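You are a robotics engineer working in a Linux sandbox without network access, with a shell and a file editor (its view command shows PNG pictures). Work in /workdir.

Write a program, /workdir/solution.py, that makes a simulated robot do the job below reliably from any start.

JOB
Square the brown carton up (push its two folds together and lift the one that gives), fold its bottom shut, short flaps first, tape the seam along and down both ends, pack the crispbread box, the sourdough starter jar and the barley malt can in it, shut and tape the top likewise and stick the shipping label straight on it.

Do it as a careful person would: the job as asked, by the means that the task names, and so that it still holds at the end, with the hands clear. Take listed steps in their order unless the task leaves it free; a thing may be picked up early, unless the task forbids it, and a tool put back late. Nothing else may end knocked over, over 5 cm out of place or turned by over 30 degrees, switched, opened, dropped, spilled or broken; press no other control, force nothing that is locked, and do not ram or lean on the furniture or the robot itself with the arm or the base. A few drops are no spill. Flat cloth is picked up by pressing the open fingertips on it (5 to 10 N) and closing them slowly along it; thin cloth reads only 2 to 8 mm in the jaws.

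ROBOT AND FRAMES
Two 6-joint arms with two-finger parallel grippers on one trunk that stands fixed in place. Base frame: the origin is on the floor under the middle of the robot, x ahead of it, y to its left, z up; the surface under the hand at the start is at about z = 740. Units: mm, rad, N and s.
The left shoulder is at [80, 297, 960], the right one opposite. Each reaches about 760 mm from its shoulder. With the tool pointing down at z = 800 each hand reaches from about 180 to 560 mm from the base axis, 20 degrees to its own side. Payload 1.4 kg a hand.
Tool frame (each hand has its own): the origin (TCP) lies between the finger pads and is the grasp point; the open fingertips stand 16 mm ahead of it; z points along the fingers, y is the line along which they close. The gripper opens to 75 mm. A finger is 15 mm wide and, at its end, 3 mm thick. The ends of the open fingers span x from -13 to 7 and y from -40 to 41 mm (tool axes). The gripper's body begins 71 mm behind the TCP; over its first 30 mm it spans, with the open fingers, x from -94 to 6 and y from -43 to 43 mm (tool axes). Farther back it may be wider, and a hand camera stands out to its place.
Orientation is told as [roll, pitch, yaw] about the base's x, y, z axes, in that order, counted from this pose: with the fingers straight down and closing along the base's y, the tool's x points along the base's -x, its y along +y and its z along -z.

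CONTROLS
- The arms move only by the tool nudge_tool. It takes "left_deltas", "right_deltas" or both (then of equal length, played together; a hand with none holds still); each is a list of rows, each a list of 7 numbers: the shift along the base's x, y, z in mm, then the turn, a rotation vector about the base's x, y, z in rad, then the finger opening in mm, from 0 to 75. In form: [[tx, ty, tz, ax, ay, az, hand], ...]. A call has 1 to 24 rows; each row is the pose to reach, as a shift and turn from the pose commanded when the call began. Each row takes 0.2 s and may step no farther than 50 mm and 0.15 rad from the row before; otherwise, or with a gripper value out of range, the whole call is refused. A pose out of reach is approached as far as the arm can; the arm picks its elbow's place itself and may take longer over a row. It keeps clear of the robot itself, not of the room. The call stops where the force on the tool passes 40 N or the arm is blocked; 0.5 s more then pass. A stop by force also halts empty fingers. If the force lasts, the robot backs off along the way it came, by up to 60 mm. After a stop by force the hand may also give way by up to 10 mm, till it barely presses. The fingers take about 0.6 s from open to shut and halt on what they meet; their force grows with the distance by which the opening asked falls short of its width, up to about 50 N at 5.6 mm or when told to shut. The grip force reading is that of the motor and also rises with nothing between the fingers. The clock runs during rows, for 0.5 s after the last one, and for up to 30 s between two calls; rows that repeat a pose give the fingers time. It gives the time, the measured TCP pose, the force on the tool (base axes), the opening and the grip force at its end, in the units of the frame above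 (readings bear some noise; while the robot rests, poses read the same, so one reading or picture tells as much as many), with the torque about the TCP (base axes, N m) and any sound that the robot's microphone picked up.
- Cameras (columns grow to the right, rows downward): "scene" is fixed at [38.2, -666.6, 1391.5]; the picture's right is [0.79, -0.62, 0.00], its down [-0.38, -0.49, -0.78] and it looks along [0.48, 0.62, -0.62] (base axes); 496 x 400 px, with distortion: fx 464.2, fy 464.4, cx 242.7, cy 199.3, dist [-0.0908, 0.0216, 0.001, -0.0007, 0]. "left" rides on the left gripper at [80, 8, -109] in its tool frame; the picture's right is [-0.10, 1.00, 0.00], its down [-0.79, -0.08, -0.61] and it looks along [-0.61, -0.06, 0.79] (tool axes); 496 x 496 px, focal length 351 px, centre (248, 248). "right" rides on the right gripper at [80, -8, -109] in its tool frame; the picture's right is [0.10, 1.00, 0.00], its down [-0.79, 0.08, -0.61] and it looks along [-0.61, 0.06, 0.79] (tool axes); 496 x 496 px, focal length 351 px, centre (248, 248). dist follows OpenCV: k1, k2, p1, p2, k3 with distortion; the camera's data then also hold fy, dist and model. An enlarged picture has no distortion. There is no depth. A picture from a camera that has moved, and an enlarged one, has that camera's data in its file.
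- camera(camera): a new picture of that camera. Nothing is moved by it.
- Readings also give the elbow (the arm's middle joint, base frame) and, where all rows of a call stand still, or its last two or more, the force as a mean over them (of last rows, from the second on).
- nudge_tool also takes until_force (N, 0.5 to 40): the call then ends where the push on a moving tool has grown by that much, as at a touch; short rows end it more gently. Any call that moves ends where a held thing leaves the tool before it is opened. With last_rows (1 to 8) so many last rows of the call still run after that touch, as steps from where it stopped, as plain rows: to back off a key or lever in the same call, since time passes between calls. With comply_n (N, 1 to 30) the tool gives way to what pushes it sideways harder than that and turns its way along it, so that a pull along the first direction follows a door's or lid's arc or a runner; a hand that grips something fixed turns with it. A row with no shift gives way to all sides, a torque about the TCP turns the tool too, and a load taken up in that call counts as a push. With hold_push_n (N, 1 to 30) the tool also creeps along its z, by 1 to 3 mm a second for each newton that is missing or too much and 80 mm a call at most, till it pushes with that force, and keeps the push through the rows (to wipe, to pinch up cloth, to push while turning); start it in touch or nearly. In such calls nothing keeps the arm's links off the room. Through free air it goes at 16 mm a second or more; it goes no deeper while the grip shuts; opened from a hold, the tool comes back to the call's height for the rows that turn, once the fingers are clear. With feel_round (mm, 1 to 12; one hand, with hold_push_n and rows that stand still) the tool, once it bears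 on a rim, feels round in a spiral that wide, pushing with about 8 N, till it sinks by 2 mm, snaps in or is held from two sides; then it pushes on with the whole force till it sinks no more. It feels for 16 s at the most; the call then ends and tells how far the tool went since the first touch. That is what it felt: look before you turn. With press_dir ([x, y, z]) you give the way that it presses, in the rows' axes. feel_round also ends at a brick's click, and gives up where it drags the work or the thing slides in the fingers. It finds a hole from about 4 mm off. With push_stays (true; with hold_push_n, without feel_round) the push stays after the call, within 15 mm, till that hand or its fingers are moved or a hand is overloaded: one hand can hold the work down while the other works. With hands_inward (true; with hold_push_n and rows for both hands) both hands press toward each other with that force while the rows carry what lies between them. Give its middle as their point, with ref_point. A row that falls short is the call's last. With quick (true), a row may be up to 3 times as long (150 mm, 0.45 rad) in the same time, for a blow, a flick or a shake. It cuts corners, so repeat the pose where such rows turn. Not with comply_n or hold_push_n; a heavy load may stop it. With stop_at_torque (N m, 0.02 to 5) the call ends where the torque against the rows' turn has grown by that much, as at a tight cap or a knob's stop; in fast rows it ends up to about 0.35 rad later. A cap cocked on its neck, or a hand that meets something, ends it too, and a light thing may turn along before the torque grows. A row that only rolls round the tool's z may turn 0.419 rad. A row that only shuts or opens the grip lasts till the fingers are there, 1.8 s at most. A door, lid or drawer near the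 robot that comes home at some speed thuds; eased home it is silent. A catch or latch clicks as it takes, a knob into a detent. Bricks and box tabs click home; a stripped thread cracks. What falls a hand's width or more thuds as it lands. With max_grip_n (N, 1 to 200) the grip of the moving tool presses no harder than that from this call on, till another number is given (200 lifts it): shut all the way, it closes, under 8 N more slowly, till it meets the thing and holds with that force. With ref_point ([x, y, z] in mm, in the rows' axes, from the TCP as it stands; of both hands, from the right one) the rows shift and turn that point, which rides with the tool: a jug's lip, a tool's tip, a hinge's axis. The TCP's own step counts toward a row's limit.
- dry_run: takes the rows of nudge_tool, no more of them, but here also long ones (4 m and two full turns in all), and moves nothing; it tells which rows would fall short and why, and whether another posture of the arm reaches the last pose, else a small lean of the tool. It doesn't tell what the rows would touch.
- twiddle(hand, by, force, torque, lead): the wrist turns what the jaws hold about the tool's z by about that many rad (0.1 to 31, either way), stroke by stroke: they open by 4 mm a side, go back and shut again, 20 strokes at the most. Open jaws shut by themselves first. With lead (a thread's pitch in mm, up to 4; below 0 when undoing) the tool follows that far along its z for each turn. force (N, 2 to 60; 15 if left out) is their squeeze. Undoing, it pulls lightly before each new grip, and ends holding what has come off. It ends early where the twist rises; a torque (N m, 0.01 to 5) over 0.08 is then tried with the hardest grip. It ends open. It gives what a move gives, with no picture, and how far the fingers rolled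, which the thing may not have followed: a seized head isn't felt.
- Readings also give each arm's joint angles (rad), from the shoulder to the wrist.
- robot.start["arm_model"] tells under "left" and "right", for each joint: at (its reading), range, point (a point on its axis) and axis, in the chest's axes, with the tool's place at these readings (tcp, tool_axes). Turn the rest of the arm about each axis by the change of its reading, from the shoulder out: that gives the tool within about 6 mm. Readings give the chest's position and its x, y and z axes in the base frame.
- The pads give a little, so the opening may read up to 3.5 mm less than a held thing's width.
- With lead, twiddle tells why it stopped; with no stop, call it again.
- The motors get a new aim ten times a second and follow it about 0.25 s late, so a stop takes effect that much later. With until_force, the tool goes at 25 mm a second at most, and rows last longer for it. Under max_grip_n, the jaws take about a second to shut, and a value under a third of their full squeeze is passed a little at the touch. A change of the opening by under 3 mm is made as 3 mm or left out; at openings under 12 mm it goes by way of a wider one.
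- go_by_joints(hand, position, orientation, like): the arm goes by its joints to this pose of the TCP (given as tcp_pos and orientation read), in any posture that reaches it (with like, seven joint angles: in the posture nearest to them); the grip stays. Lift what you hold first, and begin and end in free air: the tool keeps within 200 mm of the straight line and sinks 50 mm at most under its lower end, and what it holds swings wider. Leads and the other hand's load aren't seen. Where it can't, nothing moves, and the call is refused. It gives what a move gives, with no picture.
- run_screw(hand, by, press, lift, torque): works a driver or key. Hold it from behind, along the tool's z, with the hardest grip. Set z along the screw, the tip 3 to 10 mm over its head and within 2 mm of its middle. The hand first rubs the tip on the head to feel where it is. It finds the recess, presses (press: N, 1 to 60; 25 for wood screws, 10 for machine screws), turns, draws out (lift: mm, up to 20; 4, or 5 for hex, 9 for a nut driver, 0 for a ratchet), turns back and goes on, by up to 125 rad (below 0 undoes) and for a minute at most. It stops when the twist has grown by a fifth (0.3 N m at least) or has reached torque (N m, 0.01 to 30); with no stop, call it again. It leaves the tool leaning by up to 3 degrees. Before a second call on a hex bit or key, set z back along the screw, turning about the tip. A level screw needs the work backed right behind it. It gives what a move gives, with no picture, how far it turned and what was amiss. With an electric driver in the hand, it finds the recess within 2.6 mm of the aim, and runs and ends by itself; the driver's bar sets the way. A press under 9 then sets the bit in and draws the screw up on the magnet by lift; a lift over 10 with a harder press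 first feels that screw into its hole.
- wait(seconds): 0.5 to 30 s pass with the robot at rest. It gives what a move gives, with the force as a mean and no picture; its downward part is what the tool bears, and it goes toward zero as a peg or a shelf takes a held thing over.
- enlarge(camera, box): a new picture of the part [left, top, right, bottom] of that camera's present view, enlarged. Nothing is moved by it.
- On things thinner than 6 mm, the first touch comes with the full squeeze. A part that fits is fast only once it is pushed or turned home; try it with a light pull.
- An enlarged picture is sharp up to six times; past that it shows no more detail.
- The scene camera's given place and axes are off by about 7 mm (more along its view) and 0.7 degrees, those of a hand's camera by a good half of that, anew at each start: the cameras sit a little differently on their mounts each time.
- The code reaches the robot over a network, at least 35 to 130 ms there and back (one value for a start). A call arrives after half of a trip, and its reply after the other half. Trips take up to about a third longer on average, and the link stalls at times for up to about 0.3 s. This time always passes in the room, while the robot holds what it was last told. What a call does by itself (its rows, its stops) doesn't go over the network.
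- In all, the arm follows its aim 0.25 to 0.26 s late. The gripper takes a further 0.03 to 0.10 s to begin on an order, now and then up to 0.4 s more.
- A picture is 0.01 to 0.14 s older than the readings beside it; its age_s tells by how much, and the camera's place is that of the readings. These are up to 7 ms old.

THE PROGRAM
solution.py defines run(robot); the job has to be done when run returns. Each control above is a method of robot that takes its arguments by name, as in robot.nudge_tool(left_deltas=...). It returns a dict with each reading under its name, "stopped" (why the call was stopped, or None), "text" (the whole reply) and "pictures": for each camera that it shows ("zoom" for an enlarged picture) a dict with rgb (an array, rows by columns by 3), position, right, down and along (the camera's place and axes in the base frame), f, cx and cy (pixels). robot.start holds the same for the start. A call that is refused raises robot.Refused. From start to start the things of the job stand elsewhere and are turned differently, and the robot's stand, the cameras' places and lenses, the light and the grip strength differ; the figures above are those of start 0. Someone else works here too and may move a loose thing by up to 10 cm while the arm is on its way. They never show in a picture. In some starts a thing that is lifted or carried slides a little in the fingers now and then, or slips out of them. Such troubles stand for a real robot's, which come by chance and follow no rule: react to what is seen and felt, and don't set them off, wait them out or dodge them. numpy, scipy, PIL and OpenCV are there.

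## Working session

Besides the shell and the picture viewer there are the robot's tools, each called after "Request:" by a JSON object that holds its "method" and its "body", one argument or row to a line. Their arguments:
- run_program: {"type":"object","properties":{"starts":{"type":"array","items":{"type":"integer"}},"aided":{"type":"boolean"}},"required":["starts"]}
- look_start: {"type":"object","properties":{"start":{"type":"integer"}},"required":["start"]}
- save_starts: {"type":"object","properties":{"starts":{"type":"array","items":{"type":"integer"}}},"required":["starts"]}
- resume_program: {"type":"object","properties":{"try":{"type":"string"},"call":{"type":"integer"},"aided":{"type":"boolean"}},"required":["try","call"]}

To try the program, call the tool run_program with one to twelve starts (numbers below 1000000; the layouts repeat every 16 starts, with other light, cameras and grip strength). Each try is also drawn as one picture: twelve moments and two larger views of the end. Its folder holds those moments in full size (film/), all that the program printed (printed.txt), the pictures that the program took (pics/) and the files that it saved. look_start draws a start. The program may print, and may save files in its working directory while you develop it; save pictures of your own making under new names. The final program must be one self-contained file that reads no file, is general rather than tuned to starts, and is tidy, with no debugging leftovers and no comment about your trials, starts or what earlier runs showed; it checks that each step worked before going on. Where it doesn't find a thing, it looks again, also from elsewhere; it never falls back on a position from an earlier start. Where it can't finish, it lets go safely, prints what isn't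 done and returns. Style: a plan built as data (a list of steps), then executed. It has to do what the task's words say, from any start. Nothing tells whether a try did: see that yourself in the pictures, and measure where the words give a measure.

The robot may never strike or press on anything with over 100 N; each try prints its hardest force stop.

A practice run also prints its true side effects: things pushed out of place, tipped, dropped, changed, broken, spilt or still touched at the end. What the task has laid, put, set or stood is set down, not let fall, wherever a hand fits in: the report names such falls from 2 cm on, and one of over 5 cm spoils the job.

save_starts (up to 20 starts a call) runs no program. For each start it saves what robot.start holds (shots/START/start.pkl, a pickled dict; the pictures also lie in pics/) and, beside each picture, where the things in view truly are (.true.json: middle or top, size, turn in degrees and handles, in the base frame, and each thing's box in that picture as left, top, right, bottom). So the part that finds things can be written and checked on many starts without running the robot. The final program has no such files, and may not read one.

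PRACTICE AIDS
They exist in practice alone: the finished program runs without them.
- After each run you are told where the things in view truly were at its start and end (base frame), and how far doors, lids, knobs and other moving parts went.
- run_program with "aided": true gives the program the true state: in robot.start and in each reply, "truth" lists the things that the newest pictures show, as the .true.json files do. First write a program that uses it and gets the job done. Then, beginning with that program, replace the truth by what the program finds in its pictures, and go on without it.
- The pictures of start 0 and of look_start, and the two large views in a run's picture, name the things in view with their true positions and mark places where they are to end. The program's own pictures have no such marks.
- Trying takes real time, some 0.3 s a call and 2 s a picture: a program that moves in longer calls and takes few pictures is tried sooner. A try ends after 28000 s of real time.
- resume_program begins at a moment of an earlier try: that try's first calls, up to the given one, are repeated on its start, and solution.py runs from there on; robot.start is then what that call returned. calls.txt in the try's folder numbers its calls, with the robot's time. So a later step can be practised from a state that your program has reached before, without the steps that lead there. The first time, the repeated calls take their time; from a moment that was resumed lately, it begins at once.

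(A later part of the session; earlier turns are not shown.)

Request:
{"method": "run_program", "body": {
  "starts": [97,110,108,109,101,104,105,106,111,98],
  "aided": true
}}

```text
start 97: the program ran to its end; ended at 1057 s after 559 calls; force stops 0; side effects: none; picture: runs/107_start97/film.png
truly, at the start (base frame, mm): crispbread box middle [357.0, 365.0, 773.0], turned -40.0 degrees; brown carton inside top [420.0, 162.0, 818.0], turned -115.0 degrees; sourdough starter jar middle [366.0, -210.0, 776.0], turned 36.0 degrees; barley malt can middle [324.0, -418.0, 775.0], turned -119.0 degrees; shipping label middle [572.0, 384.0, 815.0], turned -74.0 degrees; brown carton right bottom flap middle [306.0, 11.0, 744.0], turned to -0.0 degrees (shut 90.0, open 0.0); brown carton left bottom flap middle [398.0, 211.0, 748.0], turned to 0.0 degrees (shut 90.0, open 0.0); brown carton back bottom flap middle [317.0, 44.0, 751.0], turned to 0.0 degrees (shut 90.0, open 0.0); brown carton front bottom flap middle [380.0, 180.0, 742.0], turned to 0.0 degrees (shut 90.0, open 0.0); brown carton right wall middle [383.0, -25.0, 744.0], turned to 2.0 degrees (shut 90.0, open 0.0); brown carton back wall middle [398.0, 7.0, 751.0], turned to 178.0 degrees (shut 90.0, open 0.0); brown carton left wall middle [475.0, 175.0, 748.0], turned to 2.0 degrees (shut 90.0, open 0.0); brown carton back top flap middle [479.0, -30.0, 751.0], turned to 0.0 degrees (shut 90.0, open 0.0); brown carton left top flap middle [552.0, 140.0, 748.0], turned to 0.0 degrees (shut 90.0, open 0.0); brown carton front top flap middle [541.0, 106.0, 742.0], turned to 0.0 degrees (shut 90.0, open 0.0); label feeder middle [597.0, 391.0, 777.0], turned -74.0 degrees
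truly, at the end (base frame, mm): brown carton middle [412.0, 98.0, 792.0], turned 33.0 degrees; shipping label middle [439.0, 69.0, 845.0], turned -57.0 degrees; bakery door lever middle [138.0, 636.0, 1021.0], turned to -0.0 degrees (shut 0.0, open 40.0); brown carton front top flap middle [432.0, 66.0, 843.0], turned to 90.2 degrees (shut 90.0, open 0.0); brown carton left wall middle [363.0, -25.0, 792.0], turned to 87.5 degrees (shut 90.0, open 0.0); brown carton left top flap middle [393.0, -3.0, 836.0], turned to 95.3 degrees (shut 90.0, open 0.0); brown carton right top flap middle [519.0, 75.0, 839.0], turned to 89.9 degrees (shut 90.0, open 0.0); label feeder middle [597.0, 391.0, 777.0], turned -74.0 degrees; brown carton back top flap middle [480.0, 5.0, 843.0], turned to 90.0 degrees (shut 90.0, open 0.0); brown carton right wall middle [550.0, 97.0, 792.0], turned to 87.5 degrees (shut 90.0, open 0.0); brown carton back wall middle [501.0, -27.0, 792.0], turned to 92.5 degrees (shut 90.0, open 0.0); red tape gun middle [600.0, -314.0, 769.0], turned -8.0 degrees
truly, parts that move: brown carton right bottom flap turns from 90 (shut) to 0 (open) degrees: -0 at the start, -0 to 172 on the way, 89.7 at the end; brown carton left bottom flap turns from 90 (shut) to 0 (open) degrees: 0 at the start, 0 to 172 on the way, 99.4 at the end; brown carton back bottom flap turns from 90 (shut) to 0 (open) degrees: 0 at the start, -1.5 to 90.7 on the way, 90 at the end; brown carton front bottom flap turns from 90 (shut) to 0 (open) degrees: 0 at the start, -1.5 to 90.7 on the way, 90 at the end; brown carton right wall turns from 90 (shut) to 0 (open) degrees: 2 at the start, 2 to 127.6 on the way, 87.5 at the end; brown carton back wall turns from 90 (shut) to 0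 (open) degrees: 178 at the start, 52.4 to 178 on the way, 92.5 at the end; brown carton left wall turns from 90 (shut) to 0 (open) degrees: 2 at the start, 2 to 127.6 on the way, 87.5 at the end; brown carton back top flap turns from 90 (shut) to 0 (open) degrees: 0 at the start, -0.9 to 90.3 on the way, 90 at the end

start 110: the program ran to its end; ended at 1082 s after 603 calls; force stops 0; side effects: none; picture: runs/107_start110/film.png
truly, at the start (base frame, mm): brown carton middle [458.0, -85.0, 742.0], turned -20.0 degrees; crispbread box middle [396.0, 181.0, 773.0], turned -168.0 degrees; brown carton inside top [443.0, -127.0, 818.0], turned -20.0 degrees; sourdough starter jar middle [423.0, -490.0, 776.0], turned -91.0 degrees; barley malt can middle [426.0, -266.0, 775.0], turned 50.0 degrees; shipping label middle [610.0, 327.0, 815.0], turned -98.0 degrees; brown carton left bottom flap middle [396.0, -153.0, 748.0], turned to 0.0 degrees (shut 90.0, open 0.0); brown carton front bottom flap middle [428.0, -168.0, 742.0], turned to 0.0 degrees (shut 90.0, open 0.0); brown carton left top flap middle [454.0, 7.0, 748.0], turned to 0.0 degrees (shut 90.0, open 0.0); brown carton left wall middle [425.0, -73.0, 748.0], turned to 2.0 degrees (shut 90.0, open 0.0); brown carton front top flap middle [488.0, -1.0, 742.0], turned to 0.0 degrees (shut 90.0, open 0.0); brown carton back bottom flap middle [569.0, -219.0, 751.0], turned to 0.0 degrees (shut 90.0, open 0.0); brown carton back wall middle [599.0, -136.0, 751.0], turned to 178.0 degrees (shut 90.0, open 0.0); brown carton back top flap middle [629.0, -52.0, 751.0], turned to 0.0 degrees (shut 90.0, open 0.0)
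truly, at the end (base frame, mm): brown carton middle [410.0, 99.0, 792.0], turned 32.0 degrees; shipping label middle [439.0, 62.0, 845.0], turned -58.0 degrees; bakery door lever middle [189.0, 536.0, 1021.0], turned to -0.0 degrees (shut 0.0, open 40.0); brown carton front top flap middle [431.0, 67.0, 843.0], turned to 90.2 degrees (shut 90.0, open 0.0); brown carton left wall middle [360.0, -24.0, 792.0], turned to 87.4 degrees (shut 90.0, open 0.0); brown carton left top flap middle [391.0, -2.0, 835.0], turned to 95.7 degrees (shut 90.0, open 0.0); bakery door middle [-100.0, 536.0, 999.0], turned to 0.0 degrees (shut 0.0, open 100.0); brown carton right top flap middle [517.0, 74.0, 839.0], turned to 89.9 degrees (shut 90.0, open 0.0); brown carton back top flap middle [477.0, 5.0, 843.0], turned to 90.1 degrees (shut 90.0, open 0.0); brown carton right wall middle [549.0, 96.0, 792.0], turned to 87.4 degrees (shut 90.0, open 0.0); brown carton back wall middle [498.0, -27.0, 792.0], turned to 92.6 degrees (shut 90.0, open 0.0); label feeder middle [636.0, 324.0, 777.0], turned -98.0 degrees
truly, parts that move: brown carton left bottom flap turns from 90 (shut) to 0 (open) degrees: 0 at the start, -0.1 to 172 on the way, 91.1 at the end; brown carton front bottom flap turns from 90 (shut) to 0 (open) degrees: 0 at the start, -1.5 to 90.4 on the way, 90 at the end; brown carton left top flap turns from 90 (shut) to 0 (open) degrees: 0 at the start, 0 to 172 on the way, 95.7 at the end; brown carton left wall turns from 90 (shut) to 0 (open) degrees: 2 at the start, 2 to 135 on the way, 87.4 at the end; brown carton front top flap turns from 90 (shut) to 0 (open) degrees: 0 at the start, -2 to 90.3 on the way, 90.2 at the end; brown carton back bottom flap turns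 from 90 (shut) to 0 (open) degrees: 0 at the start, -1.5 to 90.4 on the way, 90 at the end; brown carton back wall turns from 90 (shut) to 0 (open) degrees: 178 at the start, 45 to 178 on the way, 92.6 at the end; brown carton back top flap turns from 90 (shut) to 0 (open) degrees: 0 at the start, -0.6 to 90.3 on the way, 90.1 at the end

start 108: the program ran to its end; ended at 1128 s after 626 calls; force stops 0; side effects: none; picture: runs/107_start108/film.png
truly, at the start (base frame, mm): crispbread box middle [448.0, 308.0, 773.0], turned -41.0 degrees; brown carton inside top [501.0, 40.0, 818.0], turned -156.0 degrees; sourdough starter jar middle [349.0, -284.0, 776.0], turned -136.0 degrees; barley malt can middle [321.0, -429.0, 775.0], turned 161.0 degrees; shipping label middle [580.0, 315.0, 815.0], turned -95.0 degrees; brown carton right wall middle [349.0, -75.0, 744.0], turned to 2.0 degrees (shut 90.0, open 0.0); brown carton back wall middle [382.0, -61.0, 751.0], turned to 178.0 degrees (shut 90.0, open 0.0); brown carton right top flap middle [384.0, -153.0, 744.0], turned to -0.0 degrees (shut 90.0, open 0.0); brown carton back top flap middle [417.0, -142.0, 751.0], turned to 0.0 degrees (shut 90.0, open 0.0); brown carton right bottom flap middle [316.0, 3.0, 744.0], turned to -0.0 degrees (shut 90.0, open 0.0); brown carton back bottom flap middle [346.0, 21.0, 751.0], turned to 0.0 degrees (shut 90.0, open 0.0); brown carton front bottom flap middle [484.0, 81.0, 742.0], turned to 0.0 degrees (shut 90.0, open 0.0); brown carton front top flap middle [555.0, -82.0, 742.0], turned to 0.0 degrees (shut 90.0, open 0.0); brown carton left bottom flap middle [517.0, 91.0, 748.0], turned to 0.0 degrees (shut 90.0, open 0.0); brown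 carton left wall middle [551.0, 13.0, 748.0], turned to 2.0 degrees (shut 90.0, open 0.0); brown carton left top flap middle [585.0, -65.0, 748.0], turned to 0.0 degrees (shut 90.0, open 0.0)
truly, at the end (base frame, mm): brown carton middle [412.0, 97.0, 792.0], turned 31.0 degrees; shipping label middle [442.0, 55.0, 845.0], turned -60.0 degrees; bakery door lever middle [139.0, 536.0, 1021.0], turned to -0.0 degrees (shut 0.0, open 40.0); brown carton front top flap middle [432.0, 64.0, 843.0], turned to 90.2 degrees (shut 90.0, open 0.0); brown carton left wall middle [358.0, -25.0, 792.0], turned to 87.5 degrees (shut 90.0, open 0.0); brown carton left top flap middle [390.0, -4.0, 836.0], turned to 94.3 degrees (shut 90.0, open 0.0); brown carton right top flap middle [519.0, 68.0, 839.0], turned to 89.9 degrees (shut 90.0, open 0.0); red tape gun middle [580.0, -355.0, 769.0], turned 2.0 degrees; label feeder middle [606.0, 313.0, 777.0], turned -95.0 degrees; brown carton back top flap middle [477.0, 1.0, 843.0], turned to 90.1 degrees (shut 90.0, open 0.0); brown carton back wall middle [496.0, -32.0, 792.0], turned to 92.5 degrees (shut 90.0, open 0.0); brown carton right wall middle [551.0, 89.0, 792.0], turned to 87.5 degrees (shut 90.0, open 0.0); bakery door middle [-150.0, 536.0, 999.0], turned to 0.0 degrees (shut 0.0, open 100.0)
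truly, parts that move: brown carton right wall turns from 90 (shut) to 0 (open) degrees: 2 at the start, 2 to 135 on the way, 87.5 at the end; brown carton back wall turns from 90 (shut) to 0 (open) degrees: 178 at the start, 45 to 178 on the way, 92.5 at the end; brown carton right top flap turns from 90 (shut) to 0 (open) degrees: -0 at the start, -0.1 to 105.8 on the way, 89.9 at the end; brown carton back top flap turns from 90 (shut) to 0 (open) degrees: 0 at the start, -1 to 90.3 on the way, 90.1 at the end; brown carton right bottom flap turns from 90 (shut) to 0 (open) degrees: -0 at the start, -0.1 to 172 on the way, 90 at the end; brown carton back bottom flap turns from 90 (shut) to 0 (open) degrees: 0 at the start, -1.5 to 90.5 on the way, 90 at the end; brown carton front bottom flap turns from 90 (shut) to 0 (open) degrees: 0 at the start, -1.5 to 90.5 on the way, 90 at the end; brown carton front top flap turns from 90 (shut) to 0 (open) degrees: 0 at the start, -3.3 to 90.4 on the way, 90.2 at the end

start 109: the program ran to its end; ended at 403 s after 232 calls; force stops 0; side effects: pk gun is still touched; pk gun does not stay where it was left; picture: runs/107_start109/film.png
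truly, at the start (base frame, mm): brown carton middle [389.0, 123.0, 742.0], turned -76.0 degrees; crispbread box middle [330.0, 316.0, 773.0], turned 159.0 degrees; brown carton inside top [346.0, 112.0, 818.0], turned -76.0 degrees; sourdough starter jar middle [301.0, -286.0, 776.0], turned -79.0 degrees; barley malt can middle [341.0, -203.0, 775.0], turned -29.0 degrees; shipping label middle [489.0, 364.0, 815.0], turned -119.0 degrees; brown carton back bottom flap middle [339.0, -44.0, 751.0], turned to 0.0 degrees (shut 90.0, open 0.0); brown carton left bottom flap middle [298.0, 137.0, 748.0], turned to 0.0 degrees (shut 90.0, open 0.0); brown carton left wall middle [380.0, 157.0, 748.0], turned to 2.0 degrees (shut 90.0, open 0.0); brown carton back wall middle [425.0, -22.0, 751.0], turned to 178.0 degrees (shut 90.0, open 0.0); brown carton front bottom flap middle [303.0, 102.0, 742.0], turned to 0.0 degrees (shut 90.0, open 0.0); brown carton left top flap middle [463.0, 178.0, 748.0], turned to 0.0 degrees (shut 90.0, open 0.0); label feeder middle [512.0, 352.0, 777.0], turned -119.0 degrees; brown carton front top flap middle [475.0, 145.0, 742.0], turned to 0.0 degrees (shut 90.0, open 0.0); brown carton back top flap middle [511.0, 0.0, 751.0], turned to 0.0 degrees (shut 90.0, open 0.0); bakery door lever middle [89.0, 636.0, 1021.0], turned to -0.0 degrees (shut 0.0, open 40.0)
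truly, at the end (base frame, mm): brown carton middle [413.0, 95.0, 866.0], turned -148.0 degrees; crispbread box middle [297.0, 373.0, 773.0], turned -163.0 degrees; brown carton inside top [453.0, 30.0, 911.0], turned -148.0 degrees; sourdough starter jar middle [273.0, -356.0, 776.0], turned -79.0 degrees; barley malt can middle [364.0, -355.0, 775.0], turned -29.0 degrees; shipping label middle [489.0, 364.0, 815.0], turned -119.0 degrees; red tape gun middle [474.0, -117.0, 1003.0], turned 12.0 degrees; brown carton back bottom flap middle [472.0, -13.0, 940.0], turned to 53.1 degrees (shut 90.0, open 0.0); brown carton right bottom flap middle [389.0, -12.0, 910.0], turned to 94.8 degrees (shut 90.0, open 0.0); brown carton back wall middle [488.0, -39.0, 866.0], turned to 92.6 degrees (shut 90.0, open 0.0); brown carton right wall middle [355.0, -31.0, 866.0], turned to 87.4 degrees (shut 90.0, open 0.0); brown carton front bottom flap middle [428.0, 70.0, 941.0], turned to 51.2 degrees (shut 90.0, open 0.0); brown carton left bottom flap middle [512.0, 69.0, 910.0], turned to 95.0 degrees (shut 90.0, open 0.0); brown carton back top flap middle [488.0, -38.0, 778.0], turned to 0.6 degrees (shut 90.0, open 0.0); brown carton right top flap middle [355.0, -31.0, 782.0], turned to -0.0 degrees (shut 90.0, open 0.0); brown carton front top flap middle [413.0, 94.0, 778.0], turned to 1.6 degrees (shut 90.0, open 0.0)
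truly, parts that move: brown carton back bottom flap turns from 90 (shut) to 0 (open) degrees: 0 at the start, -1.3 to 90.5 on the way, 53.1 at the end; brown carton left bottom flap turns from 90 (shut) to 0 (open) degrees: 0 at the start, 0 to 172 on the way, 95 at the end; brown carton left wall turns from 90 (shut) to 0 (open) degrees: 2 at the start, 2 to 135 on the way, 87.4 at the end; brown carton back wall turns from 90 (shut) to 0 (open) degrees: 178 at the start, 45 to 178 on the way, 92.6 at the end; brown carton front bottom flap turns from 90 (shut) to 0 (open) degrees: 0 at the start, -1.5 to 90.5 on the way, 51.2 at the end; brown carton left top flap turns from 90 (shut) to 0 (open) degrees: 0 at the start, 0 to 3.6 on the way, 1.2 at the end; brown carton front top flap turns from 90 (shut) to 0 (open) degrees: 0 at the start, -3.7 to 1.6 on the way, 1.6 at the end; brown carton back top flap turns from 90 (shut) to 0 (open) degrees: 0 at the start, -0.9 to 5.9 on the way, 0.6 at the end

start 101: the program ran to its end; ended at 1071 s after 573 calls; force stops 0; side effects: none; picture: runs/107_start101/film.png
truly, at the start (base frame, mm): brown carton middle [413.0, 90.0, 742.0], turned -86.0 degrees; crispbread box middle [372.0, 317.0, 773.0], turned 81.0 degrees; brown carton inside top [368.0, 87.0, 818.0], turned -86.0 degrees; sourdough starter jar middle [368.0, -205.0, 776.0], turned 147.0 degrees; barley malt can middle [381.0, -303.0, 775.0], turned 63.0 degrees; shipping label middle [496.0, 415.0, 815.0], turned -67.0 degrees; brown carton back bottom flap middle [336.0, -66.0, 751.0], turned to 0.0 degrees (shut 90.0, open 0.0); brown carton back wall middle [424.0, -59.0, 751.0], turned to 178.0 degrees (shut 90.0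, open 0.0); brown carton front bottom flap middle [324.0, 83.0, 742.0], turned to 0.0 degrees (shut 90.0, open 0.0); brown carton left bottom flap middle [326.0, 119.0, 748.0], turned to 0.0 degrees (shut 90.0, open 0.0); brown carton left wall middle [410.0, 125.0, 748.0], turned to 2.0 degrees (shut 90.0, open 0.0); brown carton back top flap middle [513.0, -52.0, 751.0], turned to 0.0 degrees (shut 90.0, open 0.0); brown carton left top flap middle [495.0, 132.0, 748.0], turned to 0.0 degrees (shut 90.0, open 0.0); brown carton front top flap middle [502.0, 97.0, 742.0], turned to 0.0 degrees (shut 90.0, open 0.0); label feeder middle [520.0, 425.0, 777.0], turned -67.0 degrees
truly, at the end (base frame, mm): brown carton middle [410.0, 95.0, 792.0], turned 33.0 degrees; shipping label middle [440.0, 67.0, 845.0], turned -56.0 degrees; bakery door lever middle [139.0, 636.0, 1021.0], turned to -0.0 degrees (shut 0.0, open 40.0); brown carton front top flap middle [431.0, 63.0, 843.0], turned to 90.2 degrees (shut 90.0, open 0.0); label feeder middle [520.0, 425.0, 777.0], turned -67.0 degrees; brown carton left wall middle [361.0, -28.0, 792.0], turned to 87.5 degrees (shut 90.0, open 0.0); brown carton left top flap middle [392.0, -6.0, 836.0], turned to 94.4 degrees (shut 90.0, open 0.0); brown carton right top flap middle [517.0, 72.0, 839.0], turned to 89.9 degrees (shut 90.0, open 0.0); brown carton left bottom flap middle [392.0, -6.0, 746.0], turned to 91.1 degrees (shut 90.0, open 0.0); brown carton back top flap middle [478.0, 2.0, 843.0], turned to 90.0 degrees (shut 90.0, open 0.0); brown carton right wall middle [548.0, 93.0, 792.0], turned to 87.5 degrees (shut 90.0, open 0.0); brown carton back wall middle [499.0, -30.0, 792.0], turned to 92.5 degrees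 (shut 90.0, open 0.0); red tape gun middle [598.0, -272.0, 769.0], turned -10.0 degrees
truly, parts that move: brown carton back bottom flap turns from 90 (shut) to 0 (open) degrees: 0 at the start, -1.5 to 90.4 on the way, 90 at the end; brown carton back wall turns from 90 (shut) to 0 (open) degrees: 178 at the start, 45 to 178 on the way, 92.5 at the end; brown carton front bottom flap turns from 90 (shut) to 0 (open) degrees: 0 at the start, -1.5 to 90.5 on the way, 90 at the end; brown carton left bottom flap turns from 90 (shut) to 0 (open) degrees: 0 at the start, 0 to 172 on the way, 91.1 at the end; brown carton left wall turns from 90 (shut) to 0 (open) degrees: 2 at the start, 2 to 135 on the way, 87.5 at the end; brown carton back top flap turns from 90 (shut) to 0 (open) degrees: 0 at the start, -1.3 to 90.3 on the way, 90 at the end; brown carton left top flap turns from 90 (shut) to 0 (open) degrees: 0 at the start, 0 to 172 on the way, 94.4 at the end; brown carton front top flap turns from 90 (shut) to 0 (open) degrees: 0 at the start, -1 to 90.4 on the way, 90.2 at the end

start 104: the program ran to its end; ended at 1060 s after 601 calls; force stops 0; side effects: none; picture: runs/107_start104/film.png
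truly, at the start (base frame, mm): brown carton middle [409.0, 92.0, 742.0], turned -50.0 degrees; crispbread box middle [342.0, 338.0, 773.0], turned -52.0 degrees; brown carton inside top [375.0, 63.0, 818.0], turned -50.0 degrees; sourdough starter jar middle [450.0, -228.0, 776.0], turned -179.0 degrees; barley malt can middle [320.0, -235.0, 775.0], turned -104.0 degrees; shipping label middle [503.0, 473.0, 815.0], turned -58.0 degrees; brown carton left bottom flap middle [321.0, 64.0, 748.0], turned to 0.0 degrees (shut 90.0, open 0.0); brown carton front bottom flap middle [341.0, 35.0, 742.0], turned to 0.0 degrees (shut 90.0, open 0.0); brown carton left wall middle [387.0, 119.0, 748.0], turned to 2.0 degrees (shut 90.0, open 0.0); brown carton left top flap middle [452.0, 173.0, 748.0], turned to 0.0 degrees (shut 90.0, open 0.0); brown carton back bottom flap middle [436.0, -81.0, 751.0], turned to 0.0 degrees (shut 90.0, open 0.0); brown carton front top flap middle [477.0, 148.0, 742.0], turned to 0.0 degrees (shut 90.0, open 0.0); brown carton right bottom flap middle [462.0, -105.0, 744.0], turned to -0.0 degrees (shut 90.0, open 0.0); brown carton back wall middle [505.0, -24.0, 751.0], turned to 178.0 degrees (shut 90.0, open 0.0); label feeder middle [525.0, 487.0, 777.0], turned -58.0 degrees; brown carton back top flap middle [573.0, 33.0, 751.0], turned to 0.0 degrees (shut 90.0, open 0.0)
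truly, at the end (base frame, mm): brown carton middle [408.0, 93.0, 792.0], turned 33.0 degrees; shipping label middle [436.0, 63.0, 845.0], turned -57.0 degrees; brown carton front top flap middle [429.0, 61.0, 843.0], turned to 90.1 degrees (shut 90.0, open 0.0); brown carton left wall middle [358.0, -30.0, 792.0], turned to 87.4 degrees (shut 90.0, open 0.0); bakery door lever middle [139.0, 686.0, 1021.0], turned to -0.0 degrees (shut 0.0, open 40.0); brown carton left top flap middle [389.0, -8.0, 836.0], turned to 94.0 degrees (shut 90.0, open 0.0); label feeder middle [525.0, 487.0, 777.0], turned -58.0 degrees; brown carton right top flap middle [515.0, 69.0, 839.0], turned to 89.8 degrees (shut 90.0, open 0.0); brown carton back top flap middle [476.0, 0.0, 843.0], turned to 90.0 degrees (shut 90.0, open 0.0); brown carton right wall middle [547.0, 91.0, 792.0], turned to 87.4 degrees (shut 90.0, open 0.0); brown carton back wall middle [496.0, -33.0, 792.0], turned to 92.6 degrees (shut 90.0, open 0.0)
truly, parts that move: brown carton left bottom flap turns from 90 (shut) to 0 (open) degrees: 0 at the start, 0 to 172 on the way, 91.1 at the end; brown carton front bottom flap turns from 90 (shut) to 0 (open) degrees: 0 at the start, -1.5 to 90.5 on the way, 90 at the end; brown carton left wall turns from 90 (shut) to 0 (open) degrees: 2 at the start, 2 to 130.8 on the way, 87.4 at the end; brown carton left top flap turns from 90 (shut) to 0 (open) degrees: 0 at the start, 0 to 172 on the way, 94 at the end; brown carton back bottom flap turns from 90 (shut) to 0 (open) degrees: 0 at the start, -1.5 to 90.4 on the way, 90 at the end; brown carton front top flap turns from 90 (shut) to 0 (open) degrees: 0 at the start, -2.7 to 90.4 on the way, 90.1 at the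 end; brown carton right bottom flap turns from 90 (shut) to 0 (open) degrees: -0 at the start, -0 to 172 on the way, 89.7 at the end; brown carton back wall turns from 90 (shut) to 0 (open) degrees: 178 at the start, 49.2 to 178 on the way, 92.6 at the end

start 105: the program ran to its end; ended at 1039 s after 604 calls; force stops 0; side effects: none; picture: runs/107_start105/film.png
truly, at the start (base frame, mm): brown carton middle [495.0, 75.0, 742.0], turned -90.0 degrees; crispbread box middle [437.0, 249.0, 773.0], turned 18.0 degrees; brown carton inside top [450.0, 75.0, 818.0], turned -90.0 degrees; sourdough starter jar middle [375.0, -225.0, 776.0], turned 55.0 degrees; barley malt can middle [377.0, -396.0, 775.0], turned -156.0 degrees; shipping label middle [570.0, 345.0, 815.0], turned -90.0 degrees; brown carton left bottom flap middle [410.0, 110.0, 748.0], turned to 0.0 degrees (shut 90.0, open 0.0); brown carton back bottom flap middle [406.0, -75.0, 751.0], turned to 0.0 degrees (shut 90.0, open 0.0); brown carton front bottom flap middle [406.0, 75.0, 742.0], turned to 0.0 degrees (shut 90.0, open 0.0); brown carton left wall middle [495.0, 110.0, 748.0], turned to 2.0 degrees (shut 90.0, open 0.0); brown carton back wall middle [495.0, -75.0, 751.0], turned to 178.0 degrees (shut 90.0, open 0.0); brown carton right wall middle [495.0, -110.0, 744.0], turned to 2.0 degrees (shut 90.0, open 0.0); brown carton left top flap middle [580.0, 110.0, 748.0], turned to 0.0 degrees (shut 90.0, open 0.0); label feeder middle [596.0, 345.0, 777.0], turned -90.0 degrees; brown carton front top flap middle [584.0, 75.0, 742.0], turned to 0.0 degrees (shut 90.0, open 0.0); brown carton right top flap middle [580.0, -110.0, 744.0], turned to -0.0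 degrees (shut 90.0, open 0.0)
truly, at the end (base frame, mm): brown carton middle [407.0, 98.0, 792.0], turned 33.0 degrees; shipping label middle [435.0, 64.0, 845.0], turned -58.0 degrees; bakery door lever middle [188.0, 586.0, 1021.0], turned to -0.0 degrees (shut 0.0, open 40.0); brown carton front top flap middle [428.0, 66.0, 843.0], turned to 90.2 degrees (shut 90.0, open 0.0); brown carton left wall middle [357.0, -26.0, 792.0], turned to 87.5 degrees (shut 90.0, open 0.0); brown carton left top flap middle [388.0, -4.0, 836.0], turned to 94.2 degrees (shut 90.0, open 0.0); brown carton right top flap middle [514.0, 74.0, 839.0], turned to 89.9 degrees (shut 90.0, open 0.0); label feeder middle [596.0, 345.0, 777.0], turned -90.0 degrees; brown carton back top flap middle [475.0, 4.0, 843.0], turned to 90.1 degrees (shut 90.0, open 0.0); brown carton right wall middle [545.0, 95.0, 792.0], turned to 87.5 degrees (shut 90.0, open 0.0); bakery door middle [-100.0, 586.0, 999.0], turned to 0.0 degrees (shut 0.0, open 100.0); brown carton back wall middle [496.0, -28.0, 792.0], turned to 92.5 degrees (shut 90.0, open 0.0)
truly, parts that move: brown carton left bottom flap turns from 90 (shut) to 0 (open) degrees: 0 at the start, 0 to 172 on the way, 91 at the end; brown carton back bottom flap turns from 90 (shut) to 0 (open) degrees: 0 at the start, -1.1 to 90.4 on the way, 90 at the end; brown carton front bottom flap turns from 90 (shut) to 0 (open) degrees: 0 at the start, -1.2 to 90.4 on the way, 90 at the end; brown carton left wall turns from 90 (shut) to 0 (open) degrees: 2 at the start, 2 to 135 on the way, 87.5 at the end; brown carton back wall turns from 90 (shut) to 0 (open) degrees: 178 at the start, 45 to 178 on the way, 92.5 at the end; brown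 carton right wall turns from 90 (shut) to 0 (open) degrees: 2 at the start, 2 to 135 on the way, 87.5 at the end; brown carton left top flap turns from 90 (shut) to 0 (open) degrees: 0 at the start, 0 to 172 on the way, 94.2 at the end; brown carton front top flap turns from 90 (shut) to 0 (open) degrees: 0 at the start, -0.9 to 90.4 on the way, 90.2 at the end

start 106: the program ran to its end; ended at 1063 s after 593 calls; force stops 0; side effects: none; picture: runs/107_start106/film.png
truly, at the start (base frame, mm): brown carton middle [497.0, 164.0, 742.0], turned 6.0 degrees; crispbread box middle [433.0, 345.0, 773.0], turned 110.0 degrees; brown carton inside top [501.0, 119.0, 818.0], turned 6.0 degrees; sourdough starter jar middle [494.0, -192.0, 776.0], turned 125.0 degrees; barley malt can middle [506.0, -285.0, 775.0], turned -123.0 degrees; shipping label middle [620.0, 385.0, 815.0], turned -89.0 degrees; brown carton left top flap middle [454.0, 245.0, 748.0], turned to 0.0 degrees (shut 90.0, open 0.0); brown carton left wall middle [462.0, 160.0, 748.0], turned to 2.0 degrees (shut 90.0, open 0.0); brown carton front top flap middle [488.0, 252.0, 742.0], turned to 0.0 degrees (shut 90.0, open 0.0); brown carton left bottom flap middle [470.0, 76.0, 748.0], turned to 0.0 degrees (shut 90.0, open 0.0); brown carton front bottom flap middle [506.0, 75.0, 742.0], turned to 0.0 degrees (shut 90.0, open 0.0); brown carton back top flap middle [637.0, 267.0, 751.0], turned to 0.0 degrees (shut 90.0, open 0.0); brown carton back wall middle [646.0, 178.0, 751.0], turned to 178.0 degrees (shut 90.0, open 0.0); brown carton back bottom flap middle [655.0, 90.0, 751.0], turned to 0.0 degrees (shut 90.0, open 0.0); label feeder middle [646.0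, 385.0, 777.0], turned -89.0 degrees; brown carton right bottom flap middle [689.0, 97.0, 744.0], turned to -0.0 degrees (shut 90.0, open 0.0)
truly, at the end (base frame, mm): brown carton middle [410.0, 94.0, 792.0], turned 32.0 degrees; shipping label middle [435.0, 60.0, 845.0], turned -58.0 degrees; bakery door lever middle [238.0, 636.0, 1021.0], turned to -0.0 degrees (shut 0.0, open 40.0); brown carton front top flap middle [431.0, 62.0, 843.0], turned to 90.2 degrees (shut 90.0, open 0.0); brown carton left wall middle [359.0, -29.0, 792.0], turned to 87.4 degrees (shut 90.0, open 0.0); brown carton left top flap middle [390.0, -7.0, 836.0], turned to 94.4 degrees (shut 90.0, open 0.0); brown carton front bottom flap middle [431.0, 62.0, 742.0], turned to 90.0 degrees (shut 90.0, open 0.0); brown carton right top flap middle [517.0, 69.0, 839.0], turned to 89.8 degrees (shut 90.0, open 0.0); bakery door middle [-50.0, 636.0, 999.0], turned to 0.0 degrees (shut 0.0, open 100.0); brown carton back top flap middle [477.0, 0.0, 843.0], turned to 90.0 degrees (shut 90.0, open 0.0); brown carton right wall middle [549.0, 90.0, 792.0], turned to 87.4 degrees (shut 90.0, open 0.0); brown carton back wall middle [497.0, -33.0, 792.0], turned to 92.6 degrees (shut 90.0, open 0.0)
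truly, parts that move: brown carton left top flap turns from 90 (shut) to 0 (open) degrees: 0 at the start, 0 to 172 on the way, 94.4 at the end; brown carton left wall turns from 90 (shut) to 0 (open) degrees: 2 at the start, 2 to 135 on the way, 87.4 at the end; brown carton front top flap turns from 90 (shut) to 0 (open) degrees: 0 at the start, -3.2 to 90.3 on the way, 90.2 at the end; brown carton left bottom flap turns from 90 (shut) to 0 (open) degrees: 0 at the start, 0 to 172 on the way, 92.1 at the end; brown carton front bottom flap turns from 90 (shut) to 0 (open) degrees: 0 at the start, -1.5 to 90.5 on the way, 90 at the end; brown carton back top flap turns from 90 (shut) to 0 (open) degrees: 0 at the start, -1.8 to 90.3 on the way, 90 at the end; brown carton back wall turns from 90 (shut) to 0 (open) degrees: 178 at the start, 45 to 178 on the way, 92.6 at the end; brown carton back bottom flap turns from 90 (shut) to 0 (open) degrees: 0 at the start, -1.5 to 90.5 on the way, 90 at the end

start 111: the program ran to its end; ended at 1034 s after 558 calls; force stops 0; side effects: none; picture: runs/107_start111/film.png
truly, at the start (base frame, mm): brown carton middle [481.0, 179.0, 742.0], turned -83.0 degrees; crispbread box middle [445.0, 465.0, 773.0], turned 142.0 degrees; brown carton inside top [437.0, 173.0, 818.0], turned -83.0 degrees; sourdough starter jar middle [435.0, -206.0, 776.0], turned -59.0 degrees; barley malt can middle [430.0, -399.0, 775.0], turned -2.0 degrees; shipping label middle [552.0, 446.0, 815.0], turned -100.0 degrees; brown carton left bottom flap middle [392.0, 204.0, 748.0], turned to 0.0 degrees (shut 90.0, open 0.0); brown carton front bottom flap middle [393.0, 168.0, 742.0], turned to 0.0 degrees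 (shut 90.0, open 0.0); brown carton left wall middle [477.0, 213.0, 748.0], turned to 2.0 degrees (shut 90.0, open 0.0); brown carton back bottom flap middle [410.0, 19.0, 751.0], turned to 0.0 degrees (shut 90.0, open 0.0); brown carton left top flap middle [561.0, 223.0, 748.0], turned to 0.0 degrees (shut 90.0, open 0.0); brown carton front top flap middle [569.0, 189.0, 742.0], turned to 0.0 degrees (shut 90.0, open 0.0); brown carton back wall middle [498.0, 30.0, 751.0], turned to 178.0 degrees (shut 90.0, open 0.0); brown carton right bottom flap middle [418.0, -15.0, 744.0], turned to -0.0 degrees (shut 90.0, open 0.0); brown carton right wall middle [502.0, -5.0, 744.0], turned to 2.0 degrees (shut 90.0, open 0.0); brown carton back top flap middle [587.0, 40.0, 751.0], turned to 0.0 degrees (shut 90.0, open 0.0)
truly, at the end (base frame, mm): brown carton middle [411.0, 98.0, 792.0], turned 32.0 degrees; shipping label middle [437.0, 65.0, 845.0], turned -58.0 degrees; bakery door lever middle [239.0, 636.0, 1021.0], turned to -0.0 degrees (shut 0.0, open 40.0); brown carton front top flap middle [432.0, 66.0, 843.0], turned to 90.2 degrees (shut 90.0, open 0.0); brown carton left wall middle [360.0, -25.0, 792.0], turned to 87.5 degrees (shut 90.0, open 0.0); brown carton left top flap middle [392.0, -3.0, 836.0], turned to 94.0 degrees (shut 90.0, open 0.0); brown carton front bottom flap middle [432.0, 66.0, 742.0], turned to 90.0 degrees (shut 90.0, open 0.0); brown carton right top flap middle [518.0, 73.0, 839.0], turned to 89.9 degrees (shut 90.0, open 0.0); label feeder middle [577.0, 441.0, 777.0], turned -100.0 degrees; brown carton left bottom flap middle [392.0, -3.0, 747.0], turned to 91.8 degrees (shut 90.0, open 0.0); brown carton back top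 flap middle [478.0, 4.0, 843.0], turned to 90.0 degrees (shut 90.0, open 0.0); bakery door middle [-50.0, 636.0, 999.0], turned to 0.0 degrees (shut 0.0, open 100.0); brown carton right wall middle [550.0, 94.0, 792.0], turned to 87.5 degrees (shut 90.0, open 0.0); brown carton back wall middle [498.0, -28.0, 792.0], turned to 92.5 degrees (shut 90.0, open 0.0)
truly, parts that move: brown carton left bottom flap turns from 90 (shut) to 0 (open) degrees: 0 at the start, 0 to 172 on the way, 91.8 at the end; brown carton front bottom flap turns from 90 (shut) to 0 (open) degrees: 0 at the start, -1.5 to 90.5 on the way, 90 at the end; brown carton left wall turns from 90 (shut) to 0 (open) degrees: 2 at the start, 2 to 135 on the way, 87.5 at the end; brown carton back bottom flap turns from 90 (shut) to 0 (open) degrees: 0 at the start, -1.5 to 90.5 on the way, 90 at the end; brown carton left top flap turns from 90 (shut) to 0 (open) degrees: 0 at the start, 0 to 172 on the way, 94 at the end; brown carton front top flap turns from 90 (shut) to 0 (open) degrees: 0 at the start, -1.1 to 90.4 on the way, 90.2 at the end; brown carton back wall turns from 90 (shut) to 0 (open) degrees: 178 at the start, 45 to 178 on the way, 92.5 at the end; brown carton right bottom flap turns from 90 (shut) to 0 (open) degrees: -0 at the start, -0 to 172 on the way, 89.7 at the end

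start 98: the program ran to its end; ended at 1159 s after 659 calls; force stops 0; side effects: none; picture: runs/107_start98/film.png
truly, at the start (base frame, mm): brown carton middle [482.0, 56.0, 742.0], turned -100.0 degrees; crispbread box middle [320.0, 155.0, 773.0], turned -69.0 degrees; brown carton inside top [438.0, 64.0, 818.0], turned -100.0 degrees; sourdough starter jar middle [389.0, -239.0, 776.0], turned 128.0 degrees; barley malt can middle [314.0, -437.0, 775.0], turned -77.0 degrees; shipping label middle [560.0, 319.0, 815.0], turned -61.0 degrees; brown carton left bottom flap middle [404.0, 105.0, 748.0], turned to 0.0 degrees (shut 90.0, open 0.0); brown carton front bottom flap middle [395.0, 71.0, 742.0], turned to 0.0 degrees (shut 90.0, open 0.0); brown carton left wall middle [488.0, 91.0, 748.0], turned to 2.0 degrees (shut 90.0, open 0.0); brown carton back bottom flap middle [370.0, -77.0, 751.0], turned to 0.0 degrees (shut 90.0, open 0.0); brown carton right bottom flap middle [368.0, -112.0, 744.0], turned to -0.0 degrees (shut 90.0, open 0.0); brown carton left top flap middle [572.0, 77.0, 748.0], turned to 0.0 degrees (shut 90.0, open 0.0); brown carton back wall middle [457.0, -92.0, 751.0], turned to 178.0 degrees (shut 90.0, open 0.0); brown carton front top flap middle [570.0, 41.0, 742.0], turned to 0.0 degrees (shut 90.0, open 0.0); brown carton right wall middle [451.0, -126.0, 744.0], turned to 2.0 degrees (shut 90.0, open 0.0); label feeder middle [582.0, 332.0, 777.0], turned -61.0 degrees
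truly, at the end (base frame, mm): brown carton middle [410.0, 99.0, 792.0], turned 32.0 degrees; shipping label middle [436.0, 66.0, 845.0], turned -58.0 degrees; brown carton front top flap middle [430.0, 67.0, 843.0], turned to 90.2 degrees (shut 90.0, open 0.0); brown carton left wall middle [357.0, -23.0, 792.0], turned to 87.5 degrees (shut 90.0, open 0.0); brown carton left top flap middle [389.0, -2.0, 836.0], turned to 94.1 degrees (shut 90.0, open 0.0); label feeder middle [582.0, 332.0, 777.0], turned -61.0 degrees; brown carton right top flap middle [516.0, 73.0, 839.0], turned to 89.9 degrees (shut 90.0, open 0.0); brown carton left bottom flap middle [389.0, -2.0, 749.0], turned to 94.7 degrees (shut 90.0, open 0.0); brown carton back top flap middle [475.0, 4.0, 843.0], turned to 90.0 degrees (shut 90.0, open 0.0); brown carton right wall middle [548.0, 94.0, 792.0], turned to 87.5 degrees (shut 90.0, open 0.0); brown carton back wall middle [495.0, -28.0, 792.0], turned to 92.5 degrees (shut 90.0, open 0.0); bakery door middle [-150.0, 536.0, 999.0], turned to 0.0 degrees (shut 0.0, open 100.0)
truly, parts that move: brown carton left bottom flap turns from 90 (shut) to 0 (open) degrees: 0 at the start, 0 to 172 on the way, 94.7 at the end; brown carton front bottom flap turns from 90 (shut) to 0 (open) degrees: 0 at the start, -1.5 to 90.5 on the way, 90 at the end; brown carton left wall turns from 90 (shut) to 0 (open) degrees: 2 at the start, 2 to 135 on the way, 87.5 at the end; brown carton back bottom flap turns from 90 (shut) to 0 (open) degrees: 0 at the start, -1.5 to 90.5 on the way, 90 at the end; brown carton right bottom flap turns from 90 (shut) to 0 (open) degrees: -0 at the start, -0 to 172 on the way, 89.7 at the end; brown carton left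 top flap turns from 90 (shut) to 0 (open) degrees: 0 at the start, 0 to 172 on the way, 94.1 at the end; brown carton back wall turns from 90 (shut) to 0 (open) degrees: 178 at the start, 45 to 178 on the way, 92.5 at the end; brown carton front top flap turns from 90 (shut) to 0 (open) degrees: 0 at the start, -0.9 to 90.4 on the way, 90.2 at the end
```

```bash
cd /workdir; dev/brief 107 2>&1 | cut -c1-230; for d in runs/107_start*; do echo "$d: $(grep 'goods sourdough' $d/log.txt | head -2| cut -c32-55 | tr '\n' ' ') | $(grep 'goods barley' $d/log.txt | head -1 | cut -c26-50) | $(grep 'goods crisp' $d/log.txt | head -1 | cut -c25-70)"; done
```

```text
#### 107_start101
== step 0 after call 0 clock 0.0 real 0 find the things
== step 24 after call 573 clock 1070.7 real 1998 END
   before step 4: fold 88    before step 5: fold 86 
    goods crispbread box [-5.9 -0.5 29.0] [450.0, 28.0, 777.0] y-56.0 t0
    goods sourdough starter jar [75.1 46.0 35.0] [493.0, 111.0, 783.0] y-75.0 t0
    goods barley malt can [48.2 -19.9 34.0] [506.0, 41.0, 782.0] y95.0 t0
[572] see shipping label [441.0 67.5 844.9] yaw 34.0 | err [1.0 0.5 -0.1] yaw -56.0 tilt 0 m=0.69 moved 7
#### 107_start104
== step 0 after call 0 clock 0.0 real 0 find the things
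[549] see shipping label NOT FOUND; expected shipping label [434.3 58.8 844.9] yaw 32.7 | err [-68.7 -414.2 29.9] yaw -58.0 tilt 0
== step 24 after call 601 clock 1060.4 real 2022 END
   before step 4: fold 87    before step 5: fold 87 
    goods crispbread box [-5.8 -2.6 29.0] [452.0, 26.0, 777.0] y-59.0 t0
    goods sourdough starter jar [72.2 43.1 35.0] [494.0, 106.0, 783.0] y-113.0 t0
    goods barley malt can [48.6 -21.2 34.0] [508.0, 39.0, 782.0] y-12.0 t0
[600] see shipping label [435.6 62.8 844.9] yaw 32.8 | err [-0.4 -0.2 -0.1] yaw -57.0 tilt 0 m=0.63 moved 5
#### 107_start105
== step 0 after call 0 clock 0.0 real 0 find the things
[27] find sourdough starter jar m=0.55
[311] see sourdough starter jar NOT FOUND; expected sourdough starter jar [422.9 -335.1 776.0] yaw 0.0 | err [-0.1 -0.1 0.0] yaw 55.0 tilt 0
[311] find sourdough starter jar None
  [408] >> stopped in row 7 (right hand): the arm was blocked (hand on something outside); the commanded pose is now the measured one
  [414] >> stopped in row 2 (right hand): the arm was blocked (hand on something outside); the commanded pose is now the measured one
  [420] >> stopped in row 1 (right hand): the arm was blocked (hand on something outside); the commanded pose is now the measured one
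[551] see shipping label NOT FOUND; expected shipping label [434.2 63.4 844.9] yaw 32.7 | err [-135.8 -281.6 29.9] yaw -90.0 tilt 0
== step 24 after call 604 clock 1039.1 real 1953 END
   before step 4: fold 88    before step 5: fold 87 
    goods crispbread box [-7.8 -0.2 29.0] [447.0, 30.0, 777.0] y-58.0 t0
    goods sourdough starter jar [74.3 46.5 35.0] [492.0, 113.0, 783.0] y91.0 t0
    goods barley malt can [52.4 -18.9 34.0] [508.0, 46.0, 782.0] y-79.0 t0
[603] see shipping label [436.2 63.8 844.9] yaw 31.8 | err [1.2 -0.2 -0.1] yaw -58.0 tilt 0 m=0.77 moved 3
#### 107_start106
== step 0 after call 0 clock 0.0 real 0 find the things
== step 24 after call 593 clock 1063.5 real 2019 END
   before step 4: fold 88    before step 5: fold 83 
    goods crispbread box [-3.9 -1.4 29.0] [452.0, 27.0, 777.0] y121.0 t0
    goods sourdough starter jar [80.9 40.0 35.0] [502.0, 107.0, 783.0] y129.0 t0
    goods barley malt can [48.6 -21.2 34.0] [507.0, 38.0, 782.0] y-90.0 t0
[592] see shipping label [435.2 59.9 844.9] yaw 31.7 | err [0.2 -0.1 -0.1] yaw -58.0 tilt 0 m=0.77 moved 2
#### 107_start108
== step 0 after call 0 clock 0.0 real 0 find the things
  [199] >> stopped in row 3 (right hand): the held thing left the tool; the commanded pose is now the measured one
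TROUBLE 7 Trouble('stopped in row 3 (right hand): the held thing left the tool') after_stop:494 < run:477 < run_stages:2658 < lift:1289 < pick_gun:2086 < fetch_gun:2117
Could not fetch the tape gun for the bottom: stopped in row 3 (right hand): the held thing left the tool.
  [200] >> stopped in row 1 (right hand): the held thing left the tool; the commanded pose is now the measured one
   recovered; held {} packed set()
== step 24 after call 626 clock 1128.0 real 2124 END
   before step 4: fold 88    before step 5: fold 87 
    goods crispbread box [-4.2 -1.3 29.0] [452.0, 28.0, 777.0] y-59.0 t0
    goods sourdough starter jar [72.6 43.9 35.0] [495.0, 106.0, 783.0] y-23.0 t0
    goods barley malt can [50.4 -20.9 34.0] [509.0, 39.0, 782.0] y-88.0 t0
[625] see shipping label [443.1 57.8 844.9] yaw 30.5 | err [1.1 2.8 -0.1] yaw -60.0 tilt 0 m=0.84 moved 7
#### 107_start109
== step 0 after call 0 clock 0.0 real 0 find the things
[47] see sourdough starter jar NOT FOUND; expected sourdough starter jar [300.9 -287.6 776.0] yaw -0.0 | err [-0.1 -1.6 0.0] yaw -79.0 tilt 0
[47] find sourdough starter jar None
  [210] >> stopped in row 1 (left hand): the arm was blocked; the commanded pose is now the measured one
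  [218] >> stopped in row 2 (left hand): the arm was blocked; the commanded pose is now the measured one
  [219] >> stopped in row 3 (left hand): the arm was blocked; the commanded pose is now the measured one
TROUBLE 8 Trouble('stopped in row 3 (left hand): the arm was blocked') after_stop:494 < run:477 < run_stages:2658 < go:1334 < approach:1654 < tape:2191
Could not tape the bottom: stopped in row 3 (left hand): the arm was blocked.
  [224] >> stopped in row 2 (left hand): the arm was blocked; the commanded pose is now the measured one
  [225] >> stopped in row 3 (left hand): the arm was blocked; the commanded pose is now the measured one
Could not fetch the tape gun for the bottom: stopped in row 3 (left hand): the arm was blocked.
  [228] >> stopped in row 2 (left hand): the arm was blocked; the commanded pose is now the measured one
  [229] >> stopped in row 3 (left hand): the arm was blocked; the commanded pose is now the measured one
Could not fetch the tape gun for the bottom: stopped in row 3 (left hand): the arm was blocked.
  [231] >> stopped in row 2 (left hand): the arm was blocked; the commanded pose is now the measured one
  [232] >> stopped in row 3 (left hand): the arm was blocked; the commanded pose is now the measured one
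Could not fetch the tape gun for the bottom: stopped in row 3 (left hand): the arm was blocked.
== step 99 after call 232 clock 403.3 real 740 END FAILED
   before step 4: fold 88    before step 5: fold 88 
#### 107_start110
== step 0 after call 0 clock 0.0 real 0 find the things
[549] see shipping label NOT FOUND; expected shipping label [436.4 65.3 844.9] yaw 32.1 | err [-173.6 -261.7 29.9] yaw -98.0 tilt 0
== step 24 after call 603 clock 1082.4 real 2055 END
   before step 4: fold 88    before step 5: fold 88 
    goods crispbread box [-8.1 1.2 29.0] [446.0, 32.0, 777.0] y122.0 t0
    goods sourdough starter jar [74.6 45.1 35.0] [493.0, 113.0, 783.0] y-23.0 t0
    goods barley malt can [51.4 -20.5 34.0] [508.0, 45.0, 782.0] y127.0 t0
[602] see shipping label [438.8 63.2 844.9] yaw 31.4 | err [-0.2 1.2 -0.1] yaw -58.0 tilt 0 m=0.72 moved 3
#### 107_start111
== step 0 after call 0 clock 0.0 real 0 find the things
[504] see shipping label NOT FOUND; expected shipping label [437.1 62.1 844.9] yaw 32.3 | err [-114.9 -383.9 29.9] yaw -100.0 tilt 0
== step 24 after call 558 clock 1034.0 real 1947 END
   before step 4: fold 88    before step 5: fold 85 
    goods crispbread box [-7.3 0.7 29.0] [448.0, 30.0, 777.0] y122.0 t0
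    goods sourdough starter jar [76.3 44.0 35.0] [496.0, 111.0, 783.0] y20.0 t0
    goods barley malt can [48.4 -23.4 34.0] [508.0, 39.0, 782.0] y44.0 t0
[557] see shipping label [438.3 63.2 844.9] yaw 31.7 | err [1.3 -1.8 -0.1] yaw -58.0 tilt 0 m=0.73 moved 3
#### 107_start97
== step 0 after call 0 clock 0.0 real 0 find the things
[507] see shipping label NOT FOUND; expected shipping label [439.1 63.8 844.9] yaw 33.1 | err [-132.9 -320.2 29.9] yaw -74.0 tilt 0
== step 24 after call 559 clock 1056.6 real 1969 END
   before step 4: fold 85    before step 5: fold 81 
    goods crispbread box [-6.8 -0.0 29.0] [452.0, 31.0, 777.0] y-58.0 t1
    goods sourdough starter jar [75.4 44.6 36.0] [497.0, 113.0, 784.0] y158.0 t2
    goods barley malt can [54.1 -20.1 36.0] [514.0, 47.0, 784.0] y-27.0 t2
[558] see shipping label [440.6 69.0 844.9] yaw 33.2 | err [1.6 0.0 -0.1] yaw -57.0 tilt 0 m=0.69 moved 7
#### 107_start98
== step 0 after call 0 clock 0.0 real 0 find the things
[26] find crispbread box m=0.58
[27] find sourdough starter jar m=0.54
TROUBLE 1 Trouble('the crispbread box does not go down') set_down:1527 < carry_to:1539 < move_aside:1555 < clear_place:1599
   recovered; held {} packed set()
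  [160] >> stopped in row 8 (right hand): the held thing left the tool; the commanded pose is now the measured one
  [397] >> stopped in row 1 (left hand): the held thing left the tool; the commanded pose is now the measured one
TROUBLE 15 Trouble('stopped in row 1 (left hand): the held thing left the tool') after_stop:494 < run:477 < run_stages:2658 < go:1334 < approach:1654 < pack:2305
Could not pack the crispbread: stopped in row 1 (left hand): the held thing left the tool.
[411] find crispbread box m=0.50
[411] find crispbread box None
   recovered; held {} packed {'sourdough starter jar', 'barley malt can'}
TROUBLE (ignored) the seam is not taped from end to end
[607] see shipping label NOT FOUND; expected shipping label [433.7 64.4 844.9] yaw 32.1 | err [-126.3 -254.6 29.9] yaw -61.0 tilt 0
== step 24 after call 659 clock 1158.9 real 2188 END
   before step 4: fold 88    before step 5: fold 83 
    goods crispbread box [-5.0 3.5 29.0] [448.0, 34.0, 777.0] y-58.0 t0
    goods sourdough starter jar [73.2 47.1 35.0] [492.0, 112.0, 783.0] y-116.0 t0
    goods barley malt can [47.3 -20.3 34.0] [505.0, 41.0, 782.0] y14.0 t0
[658] see shipping label [436.1 65.2 844.9] yaw 31.7 | err [0.1 -0.8 -0.1] yaw -58.0 tilt 0 m=0.74 moved 3
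runs/107_start101:  [64.9 13.4 35.0] [501.0  [74.6 45.2 35.0] [492.0  |  [48.2 -19.9 34.0] [506.0 |  [-5.9 -0.5 29.0] [450.0, 28.0, 777.0] y-56.0 
runs/107_start104:  [64.8 12.3 35.0] [504.0  [71.5 42.3 35.0] [493.0  |  [48.6 -21.2 34.0] [508.0 |  [-5.8 -2.6 29.0] [452.0, 26.0, 777.0] y-59.0 
runs/107_start105:  [65.0 14.6 35.0] [500.0  [74.6 45.1 35.0] [492.0  |  [52.4 -18.9 34.0] [508.0 |  [-7.8 -0.2 29.0] [447.0, 30.0, 777.0] y-58.0 
runs/107_start106:  [73.4 12.9 35.0] [508.0  [81.5 37.3 35.0] [502.0  |  [48.6 -21.2 34.0] [507.0 |  [-3.9 -1.4 29.0] [452.0, 27.0, 777.0] y121.0 
runs/107_start108:  [65.0 13.5 35.0] [503.0  [72.1 43.0 35.0] [494.0  |  [51.0 -20.0 34.0] [509.0 |  [-4.2 -1.3 29.0] [452.0, 28.0, 777.0] y-59.0 
runs/107_start109:  |  | 
runs/107_start110:  [65.8 14.0 35.0] [501.0  [74.9 43.7 35.0] [493.0  |  [51.4 -20.5 34.0] [508.0 |  [-8.1 1.2 29.0] [446.0, 32.0, 777.0] y122.0 t
runs/107_start111:  [67.5 13.0 35.0] [503.0  [75.3 44.6 35.0] [495.0  |  [48.4 -23.4 34.0] [508.0 |  [-7.3 0.7 29.0] [448.0, 30.0, 777.0] y122.0 t
runs/107_start97:  [78.1 14.8 41.0] [511.0  [76.2 38.2 40.0] [502.0  |  [54.9 -20.6 38.0] [515.0 |  [-6.8 -0.0 29.0] [452.0, 31.0, 777.0] y-58.0 
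runs/107_start98:  [64.2 15.1 36.0] [500.0  [73.6 45.7 35.0] [492.0  |  [47.3 -20.3 34.0] [505.0 |  [-5.0 3.5 29.0] [448.0, 34.0, 777.0] y-58.0 t
```

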